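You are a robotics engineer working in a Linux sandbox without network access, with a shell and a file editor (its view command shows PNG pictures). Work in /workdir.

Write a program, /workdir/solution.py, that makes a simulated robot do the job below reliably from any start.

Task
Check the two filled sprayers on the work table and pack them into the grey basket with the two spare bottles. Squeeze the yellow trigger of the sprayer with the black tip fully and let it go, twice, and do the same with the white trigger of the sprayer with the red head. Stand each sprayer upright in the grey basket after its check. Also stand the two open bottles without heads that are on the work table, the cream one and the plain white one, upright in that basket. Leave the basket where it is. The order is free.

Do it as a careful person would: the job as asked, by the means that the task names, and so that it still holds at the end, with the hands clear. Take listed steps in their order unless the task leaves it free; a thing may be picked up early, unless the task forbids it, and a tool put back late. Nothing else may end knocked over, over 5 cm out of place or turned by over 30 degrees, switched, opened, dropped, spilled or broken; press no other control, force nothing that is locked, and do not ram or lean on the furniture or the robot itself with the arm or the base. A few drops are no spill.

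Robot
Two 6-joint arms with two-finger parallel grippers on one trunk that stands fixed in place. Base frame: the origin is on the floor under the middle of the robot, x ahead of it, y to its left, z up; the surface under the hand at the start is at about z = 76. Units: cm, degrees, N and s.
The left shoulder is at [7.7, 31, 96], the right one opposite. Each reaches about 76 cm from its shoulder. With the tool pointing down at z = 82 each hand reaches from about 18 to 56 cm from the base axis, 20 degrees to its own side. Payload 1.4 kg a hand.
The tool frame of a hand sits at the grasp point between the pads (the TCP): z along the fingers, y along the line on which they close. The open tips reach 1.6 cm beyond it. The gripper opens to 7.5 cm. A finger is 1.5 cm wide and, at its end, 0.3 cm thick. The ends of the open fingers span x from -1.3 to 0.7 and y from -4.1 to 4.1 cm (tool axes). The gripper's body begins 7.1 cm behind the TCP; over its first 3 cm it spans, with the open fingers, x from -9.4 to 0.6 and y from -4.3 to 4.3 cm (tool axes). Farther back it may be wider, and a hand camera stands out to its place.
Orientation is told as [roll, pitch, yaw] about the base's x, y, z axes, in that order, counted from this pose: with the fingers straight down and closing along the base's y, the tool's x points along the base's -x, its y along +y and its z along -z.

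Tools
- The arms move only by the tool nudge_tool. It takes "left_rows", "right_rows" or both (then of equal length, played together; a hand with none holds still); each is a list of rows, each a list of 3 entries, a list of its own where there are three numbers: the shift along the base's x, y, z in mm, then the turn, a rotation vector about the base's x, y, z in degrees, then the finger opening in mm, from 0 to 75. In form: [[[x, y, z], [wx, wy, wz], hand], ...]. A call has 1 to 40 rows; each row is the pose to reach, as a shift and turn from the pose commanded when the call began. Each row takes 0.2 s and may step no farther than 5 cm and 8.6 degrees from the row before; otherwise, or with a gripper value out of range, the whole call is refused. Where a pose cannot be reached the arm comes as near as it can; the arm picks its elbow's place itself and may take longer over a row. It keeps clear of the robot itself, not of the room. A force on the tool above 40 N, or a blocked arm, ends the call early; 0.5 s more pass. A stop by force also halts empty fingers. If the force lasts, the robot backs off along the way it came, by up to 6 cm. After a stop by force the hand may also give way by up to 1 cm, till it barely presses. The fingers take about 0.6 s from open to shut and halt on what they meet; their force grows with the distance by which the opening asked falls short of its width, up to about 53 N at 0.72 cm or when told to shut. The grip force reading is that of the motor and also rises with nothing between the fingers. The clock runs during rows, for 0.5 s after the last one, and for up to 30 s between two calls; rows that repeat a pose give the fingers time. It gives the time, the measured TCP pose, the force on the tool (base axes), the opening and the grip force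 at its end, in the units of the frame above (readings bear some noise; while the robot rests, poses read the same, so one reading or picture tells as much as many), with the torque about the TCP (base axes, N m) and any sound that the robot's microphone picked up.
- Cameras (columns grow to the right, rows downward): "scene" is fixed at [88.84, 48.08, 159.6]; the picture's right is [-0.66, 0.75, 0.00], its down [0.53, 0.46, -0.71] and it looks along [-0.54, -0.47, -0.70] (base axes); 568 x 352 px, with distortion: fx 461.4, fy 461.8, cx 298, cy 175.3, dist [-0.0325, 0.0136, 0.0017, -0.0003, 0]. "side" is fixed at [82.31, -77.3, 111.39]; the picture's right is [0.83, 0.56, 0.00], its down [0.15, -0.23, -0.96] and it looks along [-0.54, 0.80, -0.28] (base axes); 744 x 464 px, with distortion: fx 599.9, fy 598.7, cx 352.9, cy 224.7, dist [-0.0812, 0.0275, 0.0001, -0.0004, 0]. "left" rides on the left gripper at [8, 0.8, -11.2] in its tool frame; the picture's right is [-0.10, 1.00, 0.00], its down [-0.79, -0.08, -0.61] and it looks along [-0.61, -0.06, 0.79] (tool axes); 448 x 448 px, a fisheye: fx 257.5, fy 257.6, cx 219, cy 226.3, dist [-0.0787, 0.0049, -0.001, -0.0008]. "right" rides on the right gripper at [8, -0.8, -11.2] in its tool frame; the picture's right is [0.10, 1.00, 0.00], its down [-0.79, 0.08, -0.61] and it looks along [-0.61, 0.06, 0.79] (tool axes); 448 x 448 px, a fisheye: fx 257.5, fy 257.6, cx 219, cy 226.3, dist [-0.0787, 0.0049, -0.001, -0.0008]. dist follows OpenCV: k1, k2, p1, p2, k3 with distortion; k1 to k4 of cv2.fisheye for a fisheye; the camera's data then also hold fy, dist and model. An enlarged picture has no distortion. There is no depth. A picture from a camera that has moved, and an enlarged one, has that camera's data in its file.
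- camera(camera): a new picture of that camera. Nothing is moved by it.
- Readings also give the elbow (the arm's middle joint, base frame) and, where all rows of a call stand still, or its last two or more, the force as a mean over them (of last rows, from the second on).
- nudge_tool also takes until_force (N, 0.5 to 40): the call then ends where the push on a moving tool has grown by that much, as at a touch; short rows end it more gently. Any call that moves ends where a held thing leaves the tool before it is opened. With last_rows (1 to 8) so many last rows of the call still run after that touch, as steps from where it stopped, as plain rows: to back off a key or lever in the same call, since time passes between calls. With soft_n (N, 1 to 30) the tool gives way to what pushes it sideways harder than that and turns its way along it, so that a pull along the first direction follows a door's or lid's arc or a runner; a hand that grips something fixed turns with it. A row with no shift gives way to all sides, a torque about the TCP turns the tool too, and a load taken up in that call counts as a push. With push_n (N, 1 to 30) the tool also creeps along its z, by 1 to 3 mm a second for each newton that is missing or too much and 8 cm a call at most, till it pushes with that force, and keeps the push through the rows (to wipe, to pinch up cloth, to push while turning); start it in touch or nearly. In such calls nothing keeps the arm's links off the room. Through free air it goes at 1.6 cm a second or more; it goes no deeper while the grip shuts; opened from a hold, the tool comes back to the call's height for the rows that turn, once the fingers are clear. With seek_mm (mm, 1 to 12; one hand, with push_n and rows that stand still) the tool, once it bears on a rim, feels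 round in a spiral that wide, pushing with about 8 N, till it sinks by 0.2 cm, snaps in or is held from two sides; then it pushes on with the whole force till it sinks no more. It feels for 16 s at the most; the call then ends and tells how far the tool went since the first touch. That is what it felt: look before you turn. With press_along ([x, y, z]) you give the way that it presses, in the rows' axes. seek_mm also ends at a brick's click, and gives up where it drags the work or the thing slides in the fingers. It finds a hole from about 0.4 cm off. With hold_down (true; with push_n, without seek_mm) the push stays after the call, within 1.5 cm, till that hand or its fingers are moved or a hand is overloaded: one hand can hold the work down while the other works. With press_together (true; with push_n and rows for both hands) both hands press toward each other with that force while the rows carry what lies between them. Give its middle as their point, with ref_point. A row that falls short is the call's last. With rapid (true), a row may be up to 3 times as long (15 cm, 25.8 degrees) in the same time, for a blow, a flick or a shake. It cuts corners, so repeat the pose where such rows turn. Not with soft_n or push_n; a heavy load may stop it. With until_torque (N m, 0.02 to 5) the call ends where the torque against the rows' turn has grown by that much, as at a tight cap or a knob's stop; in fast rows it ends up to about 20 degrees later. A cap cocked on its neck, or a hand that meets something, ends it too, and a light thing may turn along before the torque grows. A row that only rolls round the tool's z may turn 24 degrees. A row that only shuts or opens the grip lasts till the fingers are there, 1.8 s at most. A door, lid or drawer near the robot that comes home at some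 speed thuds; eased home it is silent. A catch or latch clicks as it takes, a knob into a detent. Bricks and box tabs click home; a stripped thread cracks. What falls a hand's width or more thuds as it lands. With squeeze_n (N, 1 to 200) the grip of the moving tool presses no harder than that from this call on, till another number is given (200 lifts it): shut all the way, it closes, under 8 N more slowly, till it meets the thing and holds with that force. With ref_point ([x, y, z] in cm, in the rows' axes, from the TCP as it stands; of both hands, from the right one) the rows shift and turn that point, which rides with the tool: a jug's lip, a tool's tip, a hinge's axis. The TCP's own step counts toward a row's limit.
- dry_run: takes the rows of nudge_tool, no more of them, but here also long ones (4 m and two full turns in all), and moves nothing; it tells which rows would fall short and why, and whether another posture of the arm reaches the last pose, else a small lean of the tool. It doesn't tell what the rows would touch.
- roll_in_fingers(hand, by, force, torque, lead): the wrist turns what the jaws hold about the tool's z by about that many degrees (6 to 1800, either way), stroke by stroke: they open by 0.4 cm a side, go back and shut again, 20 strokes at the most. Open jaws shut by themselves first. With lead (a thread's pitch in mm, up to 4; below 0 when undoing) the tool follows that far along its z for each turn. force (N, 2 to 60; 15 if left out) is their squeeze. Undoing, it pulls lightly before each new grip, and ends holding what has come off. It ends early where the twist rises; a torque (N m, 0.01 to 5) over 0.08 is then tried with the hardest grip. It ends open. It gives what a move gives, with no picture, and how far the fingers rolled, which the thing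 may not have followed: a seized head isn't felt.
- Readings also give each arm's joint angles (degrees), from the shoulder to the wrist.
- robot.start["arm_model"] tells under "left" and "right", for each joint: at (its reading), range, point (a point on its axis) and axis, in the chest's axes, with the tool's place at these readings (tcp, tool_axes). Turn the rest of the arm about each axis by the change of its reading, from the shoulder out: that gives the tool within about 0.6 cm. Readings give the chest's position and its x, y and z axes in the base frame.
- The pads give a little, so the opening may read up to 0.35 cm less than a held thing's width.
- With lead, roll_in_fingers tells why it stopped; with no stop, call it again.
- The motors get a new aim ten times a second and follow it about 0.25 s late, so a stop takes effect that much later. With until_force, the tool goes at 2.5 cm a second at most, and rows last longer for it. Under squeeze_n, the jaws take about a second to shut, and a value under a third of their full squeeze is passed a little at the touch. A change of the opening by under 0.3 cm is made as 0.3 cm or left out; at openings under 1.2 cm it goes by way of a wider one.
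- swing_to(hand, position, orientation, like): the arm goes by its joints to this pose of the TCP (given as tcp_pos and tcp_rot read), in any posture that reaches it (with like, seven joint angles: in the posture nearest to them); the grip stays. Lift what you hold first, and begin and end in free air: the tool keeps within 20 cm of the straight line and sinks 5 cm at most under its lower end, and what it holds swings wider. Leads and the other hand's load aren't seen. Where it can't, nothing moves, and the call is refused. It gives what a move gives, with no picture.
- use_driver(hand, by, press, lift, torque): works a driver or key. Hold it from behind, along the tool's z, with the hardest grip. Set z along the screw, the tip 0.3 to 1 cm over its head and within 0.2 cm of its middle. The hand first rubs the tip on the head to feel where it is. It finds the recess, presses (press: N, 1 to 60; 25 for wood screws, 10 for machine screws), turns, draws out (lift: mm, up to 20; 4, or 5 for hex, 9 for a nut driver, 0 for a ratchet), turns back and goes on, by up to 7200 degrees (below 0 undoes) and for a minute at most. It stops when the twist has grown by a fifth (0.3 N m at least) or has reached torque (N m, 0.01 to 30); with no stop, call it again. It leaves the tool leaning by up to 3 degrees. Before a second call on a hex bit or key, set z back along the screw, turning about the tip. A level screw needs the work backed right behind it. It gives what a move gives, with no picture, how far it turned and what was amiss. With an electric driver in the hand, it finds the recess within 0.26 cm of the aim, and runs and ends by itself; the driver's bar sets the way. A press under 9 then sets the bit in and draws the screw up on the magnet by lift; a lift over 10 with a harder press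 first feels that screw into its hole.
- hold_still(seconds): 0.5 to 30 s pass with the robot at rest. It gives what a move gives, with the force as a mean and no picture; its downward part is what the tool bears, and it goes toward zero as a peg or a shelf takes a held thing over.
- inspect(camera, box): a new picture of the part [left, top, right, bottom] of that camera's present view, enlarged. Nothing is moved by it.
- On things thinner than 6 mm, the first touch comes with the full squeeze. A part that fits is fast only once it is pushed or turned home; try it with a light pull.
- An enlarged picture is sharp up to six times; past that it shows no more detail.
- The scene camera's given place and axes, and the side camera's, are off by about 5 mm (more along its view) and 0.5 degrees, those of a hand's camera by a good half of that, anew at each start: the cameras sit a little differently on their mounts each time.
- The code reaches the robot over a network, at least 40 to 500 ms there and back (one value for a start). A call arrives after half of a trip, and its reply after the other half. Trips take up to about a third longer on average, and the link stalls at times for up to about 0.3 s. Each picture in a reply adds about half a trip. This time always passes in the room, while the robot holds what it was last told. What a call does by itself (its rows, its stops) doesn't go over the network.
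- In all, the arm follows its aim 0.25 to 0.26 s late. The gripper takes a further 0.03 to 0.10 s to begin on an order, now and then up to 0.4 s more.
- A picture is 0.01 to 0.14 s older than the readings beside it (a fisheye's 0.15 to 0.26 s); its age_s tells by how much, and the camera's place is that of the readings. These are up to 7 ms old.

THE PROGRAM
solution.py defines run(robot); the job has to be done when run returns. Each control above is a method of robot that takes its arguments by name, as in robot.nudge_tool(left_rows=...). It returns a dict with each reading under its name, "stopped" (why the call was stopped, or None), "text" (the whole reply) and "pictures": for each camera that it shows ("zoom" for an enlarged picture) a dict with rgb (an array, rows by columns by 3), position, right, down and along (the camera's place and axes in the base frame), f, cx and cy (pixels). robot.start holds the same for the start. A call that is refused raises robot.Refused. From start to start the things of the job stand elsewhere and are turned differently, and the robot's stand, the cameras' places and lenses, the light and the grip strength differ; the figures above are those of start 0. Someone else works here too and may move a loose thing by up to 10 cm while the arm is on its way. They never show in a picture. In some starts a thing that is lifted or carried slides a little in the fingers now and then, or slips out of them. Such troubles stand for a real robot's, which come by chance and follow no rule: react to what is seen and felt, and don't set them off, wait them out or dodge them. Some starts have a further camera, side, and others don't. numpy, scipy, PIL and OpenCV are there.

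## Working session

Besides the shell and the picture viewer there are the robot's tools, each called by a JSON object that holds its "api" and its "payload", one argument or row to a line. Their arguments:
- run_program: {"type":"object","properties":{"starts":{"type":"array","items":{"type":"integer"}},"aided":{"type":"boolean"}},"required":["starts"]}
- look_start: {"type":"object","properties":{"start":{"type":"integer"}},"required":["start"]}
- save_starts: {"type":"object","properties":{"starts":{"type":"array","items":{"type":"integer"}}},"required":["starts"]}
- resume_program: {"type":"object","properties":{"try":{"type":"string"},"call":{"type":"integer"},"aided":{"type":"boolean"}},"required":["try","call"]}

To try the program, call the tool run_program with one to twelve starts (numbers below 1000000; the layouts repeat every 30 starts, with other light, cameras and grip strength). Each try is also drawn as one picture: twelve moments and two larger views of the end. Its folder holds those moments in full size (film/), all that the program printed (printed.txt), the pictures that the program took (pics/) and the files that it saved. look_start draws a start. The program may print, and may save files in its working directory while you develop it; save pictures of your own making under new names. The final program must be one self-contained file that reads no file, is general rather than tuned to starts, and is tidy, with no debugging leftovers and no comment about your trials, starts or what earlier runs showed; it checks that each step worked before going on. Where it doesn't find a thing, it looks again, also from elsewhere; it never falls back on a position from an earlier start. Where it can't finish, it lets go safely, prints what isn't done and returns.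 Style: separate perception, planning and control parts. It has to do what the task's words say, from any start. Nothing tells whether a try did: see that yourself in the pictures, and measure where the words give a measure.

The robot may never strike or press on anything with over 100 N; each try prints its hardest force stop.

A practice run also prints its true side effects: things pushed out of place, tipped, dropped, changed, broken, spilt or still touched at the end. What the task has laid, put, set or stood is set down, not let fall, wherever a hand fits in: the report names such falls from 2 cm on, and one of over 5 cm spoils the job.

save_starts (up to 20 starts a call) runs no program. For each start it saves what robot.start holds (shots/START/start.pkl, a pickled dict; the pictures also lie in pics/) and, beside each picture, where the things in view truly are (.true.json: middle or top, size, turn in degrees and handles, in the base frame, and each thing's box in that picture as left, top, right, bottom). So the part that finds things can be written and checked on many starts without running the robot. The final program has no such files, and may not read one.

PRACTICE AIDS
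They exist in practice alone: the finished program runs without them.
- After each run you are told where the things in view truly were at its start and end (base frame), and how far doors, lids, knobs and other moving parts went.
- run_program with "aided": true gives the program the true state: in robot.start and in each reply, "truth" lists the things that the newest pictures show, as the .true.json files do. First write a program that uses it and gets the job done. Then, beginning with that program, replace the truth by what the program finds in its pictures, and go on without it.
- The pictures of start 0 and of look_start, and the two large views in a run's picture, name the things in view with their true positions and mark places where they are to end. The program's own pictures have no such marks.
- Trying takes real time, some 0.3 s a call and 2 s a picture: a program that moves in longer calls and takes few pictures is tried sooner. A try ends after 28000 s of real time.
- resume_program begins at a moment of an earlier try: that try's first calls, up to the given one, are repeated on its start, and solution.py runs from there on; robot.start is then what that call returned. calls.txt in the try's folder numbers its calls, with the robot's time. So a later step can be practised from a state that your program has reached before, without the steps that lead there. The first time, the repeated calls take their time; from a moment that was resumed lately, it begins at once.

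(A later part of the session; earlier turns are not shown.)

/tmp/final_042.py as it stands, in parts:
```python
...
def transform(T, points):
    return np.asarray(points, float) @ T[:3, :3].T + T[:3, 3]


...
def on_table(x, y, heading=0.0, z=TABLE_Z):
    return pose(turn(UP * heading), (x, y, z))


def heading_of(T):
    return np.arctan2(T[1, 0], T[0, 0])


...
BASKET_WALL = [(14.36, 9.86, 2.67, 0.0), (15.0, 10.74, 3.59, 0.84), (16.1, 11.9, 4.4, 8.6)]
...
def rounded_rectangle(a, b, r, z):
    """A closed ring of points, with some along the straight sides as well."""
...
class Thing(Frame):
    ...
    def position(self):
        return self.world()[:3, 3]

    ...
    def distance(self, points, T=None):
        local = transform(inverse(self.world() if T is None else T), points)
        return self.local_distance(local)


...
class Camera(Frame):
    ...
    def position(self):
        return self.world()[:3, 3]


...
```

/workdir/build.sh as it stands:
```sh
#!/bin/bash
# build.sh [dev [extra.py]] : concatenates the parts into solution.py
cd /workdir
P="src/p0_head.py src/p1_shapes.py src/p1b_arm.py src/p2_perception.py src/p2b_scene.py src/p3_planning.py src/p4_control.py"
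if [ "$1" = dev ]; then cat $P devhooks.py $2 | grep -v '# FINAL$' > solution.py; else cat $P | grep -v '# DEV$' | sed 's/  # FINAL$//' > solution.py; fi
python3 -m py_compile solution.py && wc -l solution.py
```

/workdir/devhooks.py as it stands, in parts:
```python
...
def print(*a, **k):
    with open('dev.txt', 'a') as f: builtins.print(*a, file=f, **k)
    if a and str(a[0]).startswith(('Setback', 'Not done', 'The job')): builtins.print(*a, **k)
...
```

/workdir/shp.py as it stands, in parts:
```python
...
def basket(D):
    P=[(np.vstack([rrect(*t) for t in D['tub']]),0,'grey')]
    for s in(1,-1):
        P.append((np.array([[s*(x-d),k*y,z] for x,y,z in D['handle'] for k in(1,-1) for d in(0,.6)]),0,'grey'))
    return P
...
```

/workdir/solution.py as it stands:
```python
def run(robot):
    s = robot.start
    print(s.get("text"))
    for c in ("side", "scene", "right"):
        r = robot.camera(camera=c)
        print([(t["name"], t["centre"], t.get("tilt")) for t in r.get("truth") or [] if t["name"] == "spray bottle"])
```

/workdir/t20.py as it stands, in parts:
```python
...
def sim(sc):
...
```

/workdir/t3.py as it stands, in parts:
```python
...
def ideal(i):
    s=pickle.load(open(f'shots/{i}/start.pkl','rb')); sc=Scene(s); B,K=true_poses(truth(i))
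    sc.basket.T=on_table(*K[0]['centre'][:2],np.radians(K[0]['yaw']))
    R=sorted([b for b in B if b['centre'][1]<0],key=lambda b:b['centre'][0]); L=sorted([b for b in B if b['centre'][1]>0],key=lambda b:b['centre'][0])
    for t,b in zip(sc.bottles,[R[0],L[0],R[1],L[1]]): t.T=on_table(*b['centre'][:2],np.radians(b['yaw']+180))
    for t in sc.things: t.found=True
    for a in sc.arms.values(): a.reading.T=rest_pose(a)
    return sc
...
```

{"api": "resume_program", "payload": {
  "try": "042_start70857",
  "call": 214,
  "aided": true
}}

```text
start 70857: the program ran to its end; ended at 305 s after 3 calls; force stops 0; side effects: bottle tipped; bottle was dropped, not set down; picture: runs/043_start70857/film.png
truly, at the start (base frame, cm): black-tipped spray head trigger middle [37.0, 25.4, 92.4], turned to -0.0 degrees (shut 0.0, open 20.0); spray bottle middle [37.0, 22.0, 83.7], turned -90.0 degrees; grey basket top [44.8, -6.9, 76.3], turned -3.0 degrees; red spray head trigger middle [37.0, -35.5, 92.4], turned to -0.0 degrees (shut 0.0, open 20.0); spray bottle middle [37.0, -32.0, 83.7], turned 90.0 degrees; spray bottle middle [59.2, -37.1, 83.7], turned 179.0 degrees; spray bottle middle [65.7, 20.3, 83.7], turned -68.0 degrees; red spray head middle [37.0, -32.4, 86.8], turned 90.0 degrees; black-tipped spray head middle [37.0, 22.4, 86.8], turned -90.0 degrees; red spray head nozzle middle [37.0, -36.9, 96.3], turned to 90.0 degrees (shut 0.0, open 90.0); black-tipped spray head nozzle middle [37.0, 26.9, 96.3], turned to 90.0 degrees (shut 0.0, open 90.0); basket middle [44.8, -6.9, 81.3], turned -3.0 degrees
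truly, at the end (base frame, cm): black-tipped spray head trigger middle [37.1, 25.0, 92.4], turned to -0.0 degrees (shut 0.0, open 20.0); spray bottle middle [37.2, 21.5, 83.7], turned -89.0 degrees; grey basket top [44.8, -6.9, 76.3], turned -3.0 degrees; red spray head trigger middle [62.6, 2.5, 5.5], turned to -0.0 degrees (shut 0.0, open 20.0); spray bottle middle [63.2, -6.8, 5.2], turned -153.0 degrees; spray bottle middle [53.8, -12.1, 84.0], turned -154.0 degrees; spray bottle middle [48.2, -2.4, 84.0], turned -100.0 degrees; black-tipped spray head nozzle middle [37.1, 26.4, 96.3], turned to 90.0 degrees (shut 0.0, open 90.0); black-tipped spray head middle [37.2, 21.9, 86.8], turned -89.0 degrees; basket middle [44.8, -6.9, 81.3], turned -3.0 degrees
truly, parts that move: black-tipped spray head trigger turns from 0 (shut) to 20 (open) degrees: -0 at the start, -0 to 20 on the way, -0 at the end; red spray head trigger turns from 0 (shut) to 20 (open) degrees: -0 at the start, -0 to 20 on the way, -0 at the end; red spray head nozzle turns from 0 (shut) to 90 (open) degrees: 90 at the start, 90 to 90 on the way, 90 at the end; black-tipped spray head nozzle turns from 0 (shut) to 90 (open) degrees: 90 at the start, 90 to 90 on the way, 90 at the end
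time: 304.8
left_tcp_pos: [26.74, 29.57, 111.01]
left_tcp_rot: [-2.6, -31.2, -5.0]
left_contact_force: [0.8, -0.4, 0.5]
left_torque: [-0.01, -0.03, 0.04]
left_grip_width: 7.47
left_finger_force: 0.1
left_joint angles: [-2.7, -24.3, 0.0, 94.9, 78.8, 83.5, -6.6]
left_elbow: [-2.89, 29.59, 120.09]
right_tcp_pos: [41.38, -29.66, 102.33]
right_tcp_rot: [-3.0, -37.6, -43.7]
right_contact_force: [0.4, 0.5, -0.2]
right_torque: [-0.01, -0.02, -0.01]
right_grip_width: 0.0
right_finger_force: 28.2
right_joint angles: [10.1, 4.0, 0.0, 93.6, 60.5, 121.5, 48.5]
right_elbow: [9.8, -29.3, 122.31]
right joints allow a turn about the tool's z of: [70.0, -180.0]
chest position: [0.0, -0.01, 96.01]
chest axes: [[1.0, 0.0, 0.0], [0.0, 1.0, 0.0], [0.0, 0.0, 1.0]]
heard: thud, thud
stopped in row 12 (right hand): the held thing left the tool; the commanded pose is now the measured one
[('spray bottle', [37.2, 21.5, 83.7], 0), ('spray bottle', [36.8, -27.5, 7.1], 113), ('spray bottle', [53.8, -12.1, 84.0], 0), ('spray bottle', [48.2, -2.4, 84.0], 0)]
[('spray bottle', [37.2, 21.5, 83.7], 0), ('spray bottle', [45.7, -16.9, 5.9], 92), ('spray bottle', [53.8, -12.1, 84.0], 0), ('spray bottle', [48.2, -2.4, 84.0], 0)]
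[('spray bottle', [37.2, 21.5, 83.7], 0), ('spray bottle', [55.6, -10.1, 4.9], 88), ('spray bottle', [53.8, -12.1, 84.0], 0), ('spray bottle', [48.2, -2.4, 84.0], 0)]
```

```bash
cd /workdir && cp /tmp/final_042.py solution.py && for d in runs/0[2-4]*_start*; do f=$d/printed.txt; [ -f $f ] || continue; n=$(grep -c "left the tool\|has slid\|no longer in the hand" $f); echo "$d $n $(tail -1 $f | cut -c1-40)"; done > /tmp/all.txt; wc -l /tmp/all.txt; awk '$2>0' /tmp/all.txt | while read d n rest; do echo "$d | $(grep -o "row [0-9]* (\|has slid\|no longer" $d/printed.txt | tr '\n' ' ') | $rest $(grep -c LYING $d/dev.txt 2>/dev/null)"; done
```

```text
106 /tmp/all.txt
runs/034_start51010 | row 7 (  | Not done: the sprayer with the red head 0
runs/036_start51010 | row 5 (  | The job is done. 0
runs/036_start51021 | has slid has slid  | The job is done. 0
runs/036_start52022 | has slid has slid  | The job is done. 0
runs/037_start60017 | has slid  | The job is done. 0
runs/037_start60028 | row 7 (  | The job is done. 0
runs/038_start70547 | has slid row 4 (  | Not done: the sprayer with the red head 
runs/038_start70826 | row 4 (  | The job is done. 
runs/041_start60012 | has slid row 10 (  | The job is done. 0
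runs/042_start70206 | row 8 (  | The job is done. 
runs/042_start70857 | row 12 (  | Not done: the sprayer with the red head 
runs/043_start70857 | row 12 (  | [('spray bottle', [37.2, 21.5, 83.7], 0) 
```

```bash
cd /workdir && for d in 034_start51010 036_start51010 037_start60028 041_start60012; do echo == $d; grep -B9 -A9 "left the tool" runs/$d/dev.txt | grep "PICK\|load\|settle\|Setback\|look0\|detect\|!!" | cut -c1-170; done; ls runs | wc -l; ls -d runs/*_start* | sed 's/_start.*//' | sort | uniq -c | tr '\n' ' '; grep -l "left the tool" runs/*/printed.txt runs/*/dev.txt 2>/dev/null | sed 's/\/[a-z]*.txt//' | sort -u | tr '\n' ' '
```

```text
== 034_start51010
  look004 c19 lack tip[0.5, -0.3, -0.0] n bottle[0.4, -0.4, -0.0]
   settle 1.20r 0.13 sag [ 0.4 -0.4  0.9]
  look005 c25 lack tip[0.6, -0.4, -0.1] tilt 1/1
   load 1.83 [ 1.55 -0.   18.26] 155 z 78.19 q [0.89 0.9 ]
Setback: the left arm stopped in row 7 (left hand): the held thing left the tool; the commanded pose is now the measured one.
 0.66/1.7 0.74/2.0 0.03/0.8   detect sprayer with the black tip [35.1 22.1 76. ] 0.73 0.79 
  look006 c34 lack tip[0.5, -0.4, 0.0] n bottle[0.3, -0.6, -0.0]
== 036_start51010
  look019 c88 lack tip[0.6, -0.3, 0.0] n bottle[0.4, -0.4, -0.0]
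   settle 1.01 0.16 sag [0.3 0.  0.9]
  look020 c94 red head[0.3, -0.2, -0.1] tilt 1/1 lack tip[0.6, -0.3, -0.0] n bottle[0.4, -0.4, -0.0]
   load 1.86 [ 0.86 -0.02 18.22] 175 z 78.3 q [0.82 0.95]
Setback: the right arm stopped in row 5 (right hand): the held thing left the tool; the commanded pose is now the measured one.
 0.64/1.7 -0.16/2.0   detect sprayer with the red head [ 30.4 -32.9  76. ] 0.73 2.0 
  look021 c102 lack tip[0.5, -0.4, -0.0] n bottle[0.3, -0.6, -0.0]
PICK sprayer with the red head right 1.2 pitch 160 [ 0.8  0.  18.5]
== 037_start60028
  look055 c268 
   settle 0.89r 0.47 sag [ 1.1 -0.4  2. ]
  look056 c274 lack tip[-0.0, 0.3, 0.0] tilt 2/2
   load 1.83 [ 1.63  0.03 18.77] 140 z 77.82 q [0.76 0.98]
Setback: the left arm stopped in row 7 (left hand): the held thing left the tool; the commanded pose is now the measured one.
 0.60/1.5 0.59/1.5 -0.02/1.7   detect sprayer with the black tip [38.5 26.4 76. ] 0.59 1.73 
  look057 c282 
PICK sprayer with the black tip left 1.3 pitch 160 [ 1.5  0.  18.5]
== 041_start60012
  look044 c222 
   settle 2.05r 1.82r 0.74 0.65 sag [0.  0.5 4.6] lead 3.37
  look045 c230 lack tip[0.2, -0.2, 0.3] tilt 1/1
   load 1.82 [ 6.700e-01 -1.000e-02  1.803e+01] 110 z 77.6 q [0.55 0.66]
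Setback: the right arm stopped in row 10 (right hand): the held thing left the tool; the commanded pose is now the measured one.
 0.71/1.9 0.72/1.6 -0.11/1.8   detect sprayer with the black tip [41.5 22.1 76. ] 0.79 1.75 
 0.72/3.6 0.78/3.5 0.81/3.7 0.54/2.8   detect first open bottle [52.6 -6.5 76.3] 0.54 2.82 
 0.72/3.6 0.78/3.5 0.81/3.7 0.54/2.8   detect first open bottle [52.6 -6.5 76.3] 0.54 2.82 
  look046 c239 
156
      1 runs/003       1 runs/004       2 runs/005       1 runs/006       1 runs/007       1 runs/008       4 runs/009       1 runs/010       1 runs/011       2 runs/012       4 runs/013       8 runs/014       8 runs/015      12 runs/016       1 runs/017       1 runs/018       1 runs/019       1 runs/020       1 runs/021       1 runs/022       1 runs/023      12 runs/024       4 runs/028       6 runs/029       3 runs/030       4 runs/031       4 runs/032       6 runs/033      10 runs/034       1 runs/035      10 runs/036       8 runs/037      10 runs/038       1 runs/039       6 runs/040       6 runs/041      10 runs/042       1 runs/043 runs/010_start1 runs/016_start10019 runs/016_start1006 runs/016_start5000 runs/017_start5000 runs/034_start51010 runs/036_start51010 runs/037_start60028 runs/038_start70547 runs/038_start70826 runs/041_start60012 runs/042_start70206 runs/042_start70857 runs/043_start70857 
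```

```bash
cd /workdir && for f in runs/0*/dev.txt; do awk -v f=$(dirname $f | sed 's/runs\///') '/^PICK/{p=$0} /gripped/{g=$2" "$3} /^   load/{l=$0} /Setback.*(left the tool|has slid|no longer)/{print f, "|", substr(p,6,70), "|", g, "|", substr(l,9,60), "|", ($0 ~ /left the tool/ ? "OUT" : "slid")}' $f; done | sed 's/sprayer with the //' | cut -c1-200; grep -h "has slid" runs/038*/printed.txt; grep -c "^PICK" runs/0*/dev.txt | awk -F: '{s+=$2} END{print s}'; grep -h "^PICK" runs/0*/dev.txt | grep -c "open bottle"
```

```text
016_start10019 | red head right 1.4 pitch 165 [ 0.8  0.  18.4] | 1.84 40.9 | 1.84 [ 0.69  0.02 18.35] 165 z 78.3 q [0.87 0.91] | OUT
016_start1006 | black tip right 1.4 pitch 105 [ 0.8  0.  18.4] | 1.84 40.4 | 1.83 [ 0.91  0.02 18.22] 105 z 78.25 q [0.53 0.63] | OUT
016_start5000 | red head left 1.5 pitch 110 [ 0.8  0.  18.4] | 1.84 40.5 | 1.81 [9.100e-01 1.000e-02 1.858e+01] 110 z 78.32 q [0.41 0.6 | OUT
034_start51010 | black tip left 1.4 pitch 155 [ 1.5  0.  18.5] | 1.83 41.9 | 1.83 [ 1.55 -0.   18.26] 155 z 78.19 q [0.89 0.9 ] | OUT
036_start51010 | red head right 1.2 pitch 175 [ 0.8  0.  18.4] | 1.86 42.0 | 1.86 [ 0.86 -0.02 18.22] 175 z 78.3 q [0.82 0.95] | OUT
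036_start51021 | black tip left 1.5 pitch 170 [ 0.8  0.  18.4] | 1.89 39.9 | 1.82 [ 0.61 -0.04 19.7 ] 170 z 76.86 q [0.72 0.89] | slid
036_start51021 | black tip left 1.6 pitch 130 [ 0.8  0.  18.3] | 1.82 40.0 | 1.82 [ 0.83 -0.09 19.61] 131 z 77.27 q [0.85 0.71] | slid
036_start52022 | red head right 1.1 pitch 150 [ 1.5  0.  18.5] | 1.83 42.2 | 1.79 [ 0.87 -0.03 20.91] 151 z 76.12 q [0.73 1.  ] | slid
036_start52022 | black tip left 1.6 pitch 155 [ 0.8  0.  18.5] | 1.82 41.3 | 1.81 [ 4.800e-01 -2.000e-02  2.077e+01] 155 z 76.2 q [0.64 0 | slid
037_start60017 | red head left 1.6 pitch 120 [ 0.8  0.  18.2] | 1.84 50.8 | 1.84 [ 4.500e-01 -2.000e-02  2.026e+01] 118 z 76.25 q [0.67  | slid
037_start60028 | black tip left 1.6 pitch 140 [ 1.5  0.  18.4] | 1.83 43.8 | 1.83 [ 1.63  0.03 18.77] 140 z 77.82 q [0.76 0.98] | OUT
041_start60012 | black tip right 1.5 pitch 110 [ 0.8  0.  18. ] | 1.82 40.7 | 1.81 [ 1.570e+00 -2.000e-02  2.081e+01] 108 z 75.98 q [0.81  | slid
041_start60012 | black tip right 1.0 pitch 110 [ 0.8  0.  18. ] | 1.82 44.7 | 1.82 [ 6.700e-01 -1.000e-02  1.803e+01] 110 z 77.6 q [0.55 0 | OUT
Setback: the sprayer with the red head has slid in the fingers.
557
216
```

```bash
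cd /workdir && python3 - <<'EOF'
import glob,re,numpy as np
rows=[]
for f in sorted(glob.glob('runs/0[2-4]*/dev.txt')):
    cur=None
    for l in open(f):
        if l.startswith('PICK'):
            g=np.array(l.split('[')[1].split(']')[0].split(),float)
            cur=dict(run=f[5:-8],spr='sprayer' in l,g=g,pitch=180-int(l.split('pitch')[1].split()[0]),loads=[],w=None); rows.append(cur)
        elif cur and l.startswith('   gripped'): cur['w']=float(l.split()[1])
        elif cur and l.startswith('   load'):
            cur['loads'].append((float(l.split()[1]),np.array(l.split('[')[1].split(']')[0].split(),float),float(l.split(' z ')[1].split()[0])))
for spr in (False,True):
    R=[r for r in rows if r['spr']==spr and r['loads']]
    d=np.array([max(np.linalg.norm(x[1]-r['g']) for x in r['loads']) for r in R])
    print('sprayer' if spr else 'open',len(R),np.round(np.percentile(d,[50,75,90,95,99]),2))
    for r,x in zip(R,d):
        if x>(0.8 if not spr else 0.9): print('  ',r['run'],'p',r['pitch'],r['g'],r['w'],' '.join(f"w{a:.2f} dx{(b-r['g'])[0]:.1f} dz{(b-r['g'])[2]:.1f} h{c-76:.1f};" for a,b,c in r['loads'][:5]))
EOF
sed -n 1,60p src/p1_shapes.py
```

```text
open 144 [0.41 0.51 0.7  0.88 1.35]
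   024_start16027 p 45 [ 0.   0.  12.8] 3.37 w3.37 dx0.0 dz0.4 h2.5; w3.20 dx0.1 dz0.9 h11.9; w3.20 dx0.2 dz1.0 h0.0;
   024_start17003 p 45 [ 0.   0.  12.8] 3.39 w3.39 dx-0.2 dz0.3 h2.6; w3.18 dx-0.0 dz1.1 h11.5; w3.17 dx0.1 dz1.1 h0.3;
   024_start20033 p 35 [ 0.   0.  12.8] 3.7 w3.65 dx-0.8 dz0.1 h2.0; w3.67 dx-0.5 dz0.1 h12.0; w3.67 dx-0.7 dz0.1 h0.5;
   032_start41023 p 45 [ 0.   0.  12.8] 3.27 w3.27 dx0.2 dz0.5 h1.9; w3.17 dx0.4 dz0.9 h11.6; w3.12 dx0.6 dz1.3 h0.3;
   033_start42016 p 35 [ 0.   0.  12.8] 3.4 w3.40 dx0.0 dz0.4 h2.0; w3.12 dx0.8 dz0.9 h12.0; w3.12 dx0.8 dz0.9 h0.2;
   034_start51022 p 45 [ 0.   0.  12.8] 3.47 w3.47 dx0.1 dz0.2 h2.3; w3.29 dx0.4 dz0.7 h11.2; w3.29 dx0.6 dz0.7 h0.4;
   036_start52045 p 35 [ 0.   0.  12.8] 3.29 w3.29 dx0.8 dz-0.0 h2.3; w3.29 dx0.9 dz-0.1 h12.8; w3.28 dx0.9 dz-0.1 h0.3;
   037_start60000 p 35 [ 0.   0.  12.8] 3.38 w3.35 dx0.1 dz0.4 h2.0; w3.28 dx0.7 dz0.6 h12.1; w3.04 dx0.9 dz1.1 h0.3;
   037_start60028 p 35 [ 0.   0.  12.8] 3.33 w3.33 dx0.1 dz0.4 h2.1; w3.22 dx0.3 dz0.7 h12.1; w3.22 dx0.3 dz0.8 h0.2;
   039_start70547 p 45 [ 0.   0.  12.8] 3.54 w3.35 dx0.5 dz0.5 h1.7; w3.35 dx0.4 dz0.5 h12.4; w3.24 dx0.4 dz1.1 h0.4;
sprayer 226 [0.25 0.35 0.5  1.34 2.64]
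   028_start40020 p 35 [ 0.8  0.  18.5] 1.83 w1.82 dx-0.2 dz1.2 h0.4; w1.82 dx-0.3 dz1.3 h11.2; w1.81 dx-0.3 dz1.3 h0.3;
   031_start40024 p 35 [ 0.8  0.  18.5] 1.82 w1.82 dx0.1 dz1.3 h0.6; w1.80 dx0.1 dz1.4 h11.4; w1.80 dx0.1 dz1.4 h0.3;
   032_start41023 p 70 [ 0.8  0.  18. ] 1.83 w1.81 dx0.6 dz1.5 h0.3; w1.81 dx0.6 dz1.5 h11.3; w1.81 dx0.6 dz1.5 h0.6;
   033_start42002 p 15 [ 0.8  0.  18.5] 1.84 w1.84 dx0.0 dz1.9 h0.1; w1.84 dx0.0 dz1.9 h1.5; w1.82 dx0.0 dz1.9 h-0.0;
   033_start42002 p 35 [ 1.5  0.  18.5] 1.84 w1.80 dx-0.6 dz1.3 h1.3; w1.80 dx-0.6 dz1.3 h2.1; w1.80 dx-0.6 dz1.2 h-0.0;
   033_start42002 p 20 [ 0.8  0.  18.5] 1.82 w1.80 dx-0.2 dz1.9 h0.2; w1.80 dx-0.1 dz2.0 h11.6; w1.80 dx-0.2 dz2.0 h0.3;
   034_start51012 p 70 [ 0.8  0.  18. ] 1.84 w1.80 dx0.2 dz2.6 h-0.0; w1.80 dx0.3 dz2.7 h1.2; w1.80 dx0.3 dz2.7 h0.1;
   034_start51021 p 10 [ 0.8  0.  18.4] 1.89 w1.79 dx-0.5 dz2.6 h0.2; w1.79 dx-0.6 dz2.7 h1.3; w1.79 dx-0.5 dz2.6 h0.1;
   036_start51010 p 55 [ 0.8  0.  18.2] 1.83 w1.83 dx0.3 dz1.1 h1.0; w1.83 dx0.4 dz1.1 h10.1; w1.83 dx0.5 dz1.1 h0.4;
   036_start51021 p 10 [ 0.8  0.  18.4] 1.89 w1.82 dx-0.2 dz1.3 h0.9; w1.82 dx-0.2 dz1.3 h-0.1;
   036_start51021 p 50 [ 0.8  0.  18.3] 1.82 w1.82 dx0.0 dz1.3 h1.3; w1.82 dx0.0 dz1.3 h-0.1;
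   036_start52022 p 30 [ 1.5  0.  18.5] 1.83 w1.79 dx-0.6 dz2.4 h0.1; w1.79 dx-0.6 dz2.4 h0.0;
   036_start52022 p 25 [ 0.8  0.  18.5] 1.82 w1.81 dx-0.3 dz2.3 h0.2; w1.79 dx-0.3 dz2.3 h0.0;
   037_start60017 p 60 [ 0.8  0.  18.2] 1.84 w1.84 dx-0.4 dz2.1 h0.2; w1.80 dx-0.4 dz2.1 h0.2;
   041_start60012 p 70 [ 0.8  0.  18. ] 1.82 w1.81 dx0.8 dz2.8 h-0.0; w1.81 dx0.8 dz2.8 h-0.0; w1.81 dx0.8 dz2.8 h-0.1;
# ---------------------------------------------------------------------------
# Shapes
# ---------------------------------------------------------------------------
# A thing's own frame has its origin in the middle of its foot and z up.
# A sprayer sprays along x; the basket's long side lies along x.

PALE, GREY, RED, YELLOW, DARK = range(5)

BOTTLE_WIDTH = 9.26
# Profiles of round parts are (radius, z); the sides of flat parts are (x, z).
BODY_PROFILE = [(3.73, 0.0), (4.01, 0.24), (4.58, 6.2), (4.63, 6.83), (4.47, 7.19), (1.98, 9.52)]
NECK_PROFILE = [(2.07, 9.62), (1.62, 13.95)]
MOUTH_PROFILE = [(1.32, 13.9), (1.27, 15.5)]
COLLAR_PROFILE = [(1.58, 14.1), (1.68, 15.25), (1.5, 15.83)]
STEM_PROFILE = [(1.1, 15.8), (0.88, 16.97)]
NOZZLE_PROFILE = [(0.67, 0.08), (0.65, 1.08), (0.26, 1.27)]
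HEAD_SIDES = [[(-0.97, 16.84), (1.01, 17.02), (1.46, 17.87), (-1.13, 18.43)],
              [(-1.15, 18.6), (1.38, 17.89), (4.52, 19.48), (3.98, 20.79)]]
TAIL_TOP = [(0.12, 19.44), (-1.16, 19.18), (-2.4, 18.42), (-3.65, 17.31)]
TAIL_UNDERSIDE = [(0.04, 19.25), (-1.14, 18.98), (-2.32, 18.2), (-3.67, 17.05)]
TRIGGER_FRONT = [(3.64, 18.91), (3.67, 16.95), (4.32, 14.95), (5.19, 13.26)]
TRIGGER_BACK = [(2.61, 18.4), (2.61, 16.83), (3.57, 14.79), (4.74, 13.21)]
TRIGGER_PIVOT = np.array([3.2, 0.0, 18.9])
TRIGGER_TRAVEL = 20.0
ON_SIDE = pose(turn([0, np.radians(84.5), 0]), (0, 0, 3.97))   # a bottle on its tapered side

# Basket sections: half length, half width, corner radius, height.
BASKET_WALL = [(14.36, 9.86, 2.67, 0.0), (15.0, 10.74, 3.59, 0.84), (16.1, 11.9, 4.4, 8.6)]
BASKET_LIP = [(16.72, 12.5, 4.95, 8.95), (16.76, 12.54, 4.95, 9.18), (16.5, 12.3, 4.6, 9.3)]
BASKET_HANDLE = [(16.6, 6.39, 8.96), (16.72, 3.33, 9.97), (16.69, 0.96, 10.7)]   # x, y, z
BASKET_FLOOR = (13.8, 9.6, 0.3)   # half length, half width, height

# Outline of a finger as its own hand's camera sees it (tool axes, y from the pad's face).
FINGER_OUTLINE = np.array([
    [-6.32, 0.75, -2.74], [-4.53, 0.22, -3.04], [-1.71, 0.02, 0.06], [-0.43, 0.03, 1.54],
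    [0.49, 0.07, 1.56], [0.61, 0.21, 1.57], [0.59, 0.69, -0.98], [0.61, 0.76, -1.32],
    [0.62, 1.18, -2.35], [0.65, 1.53, -3.28]])


class Part:
    """A convex piece of a thing. Its outline shows in front of pieces of a lower layer."""

    def __init__(self, points, tone, layer=0, weight=1.0):
        self.points = np.asarray(points, float)
        self.tone, self.layer, self.weight = tone, layer, weight


def lathe(profile, steps):
    """Points of a profile turned about z."""
    angle = np.arange(steps) * 2 * np.pi / steps
    return np.vstack([np.c_[r * np.cos(angle), r * np.sin(angle), np.full(steps, z)]
                      for r, z in profile])


def slab(side, half_width):
    """Points of a flat piece with that side."""
    return np.array([[x, s * half_width, z] for x, z in side for s in (-1, 1)])


def strip(front, back, half_width):
```

```bash
cd /workdir && cat dev.py | head -20; ./build.sh dev >/dev/null; cat > t33.py <<'EOF'
# planner sim on layouts drawn like the practice ones
from t20 import *
L=[ideal(i) for i in range(30)]
def rel(sc,t): return t.T[:2,3]-[sc.sprayers[0].T[0,3],sc.sprayers[0].T[1,3]+27]
B=np.array([rel(s,s.basket) for s in L]); R=np.array([rel(s,s.spares[0]) for s in L]); Q=np.array([rel(s,s.spares[1]) for s in L])
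def clear(sc):
    a=min(sc.basket.distance(b.position()+[0,0,5.6]) for b in sc.bottles)
    b=min(np.linalg.norm(p.position()-q.position()) for p,q in itertools.combinations(sc.bottles,2))
    f=transform(sc.basket.T,rounded_rectangle(*BASKET_WALL[0]))[:,0].min()-sc.sprayers[0].T[0,3]
    return float(a),b,f
C=np.array([clear(s) for s in L]); lo=C.min(0)
if sys.argv[1]=='0': print('ranges',B.min(0),B.max(0),R.min(0),R.max(0),Q.min(0),Q.max(0),lo)
for i in range(int(sys.argv[1]),int(sys.argv[2])):
    rng=np.random.default_rng(1000+i); sc=ideal(int(rng.integers(30))); o=np.array([sc.sprayers[0].T[0,3],sc.sprayers[0].T[1,3]+27])
    while 1:
        for t,S in ((sc.basket,B),(sc.spares[0],R),(sc.spares[1],Q)):
            t.T=on_table(*(o+rng.uniform(S.min(0)-1,S.max(0)+1)),rng.uniform(-3.14,3.14))
        if (np.array(clear(sc))>lo-0.3).all(): break
    what=' '.join(f'{t.T[0,3]:.0f},{t.T[1,3]:.0f}' for t in sc.things)+f' {np.degrees(heading_of(sc.basket.T)):.0f}'
    ok,log=sim(sc); print(i,'ok ' if ok else 'FAIL',what,'|',' '.join(log),flush=True)
EOF
export OMP_NUM_THREADS=1; (timeout 560 python3 t33.py 0 50 > /tmp/a.txt 2>&1 &  timeout 560 python3 t33.py 50 100 > /tmp/b.txt 2>&1; wait); cp /tmp/final_042.py solution.py; head -1 /tmp/a.txt; cat /tmp/a.txt /tmp/b.txt | awk '{print $2}' | sort | uniq -c; grep -h FAIL /tmp/a.txt /tmp/b.txt | cut -c1-260
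```

```text
import pickle,sys,time,glob
for f in sorted(glob.glob('/workdir/src/p*.py'),key=lambda f:f.replace('_','0')): exec(compile(open(f).read(),f,'exec'))
np.set_printoptions(precision=2,suppress=True,linewidth=170)
def draw(pic_rgb,camera,scene,k=2):
    im=cv2.resize(pic_rgb[...,::-1],None,fx=k,fy=k,interpolation=cv2.INTER_CUBIC)
    for t in scene.known():
        o=Outline(t.parts,t.world(),camera,0.5)
        for u in camera.project(o.points):
            cv2.circle(im,tuple(np.round((u+.5)*k-.5).astype(int).tolist()),1,(0,255,0),-1)
    return im
def true_poses(truth):
    B=[t for t in truth if t['name']=='spray bottle' and t['centre'][2]>70]; K=[t for t in truth if t['name']=='basket']
    return B,K
def errors(scene,truth):
    B,K=true_poses(truth); out=[]
    for t in scene.things:
        if not t.found: out.append('MISSING'); continue
        p=t.position(); c=K if t is scene.basket else B
        if not c: out.append('?'); continue
        b=min(c,key=lambda b:np.hypot(*(p[:2]-b['centre'][:2])))
ranges [ 3.  -6.5] [21.   6.8] [ 11.  -39.9] [ 26.  -21.2] [16.5 22.7] [29.8 39.1] [  7.98  11.2  -10.58]
      1 [
    100 ok
```

```bash
cd /workdir && ./build.sh && cmp solution.py runs/042_start70857/solution.py && echo "same as the tried version"; awk 'length>100' solution.py; grep -n "DEV\|FINAL\|dev_\|truth\|open(\|pickle" solution.py; grep -n "print(" solution.py; ls -d runs/*7005[1]* runs/*70144* runs/*70237* runs/*70330* runs/*70423* runs/*70516* runs/*70609* runs/*70702* runs/*70795* runs/*70888* 2>/dev/null | wc -l
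```

```text
2034 solution.py
same as the tried version
2026:        print(f"Setback: {setback}.")
2034:    print(f"Not done: {'; '.join(undone)}." if undone else "The job is done.")
0
```

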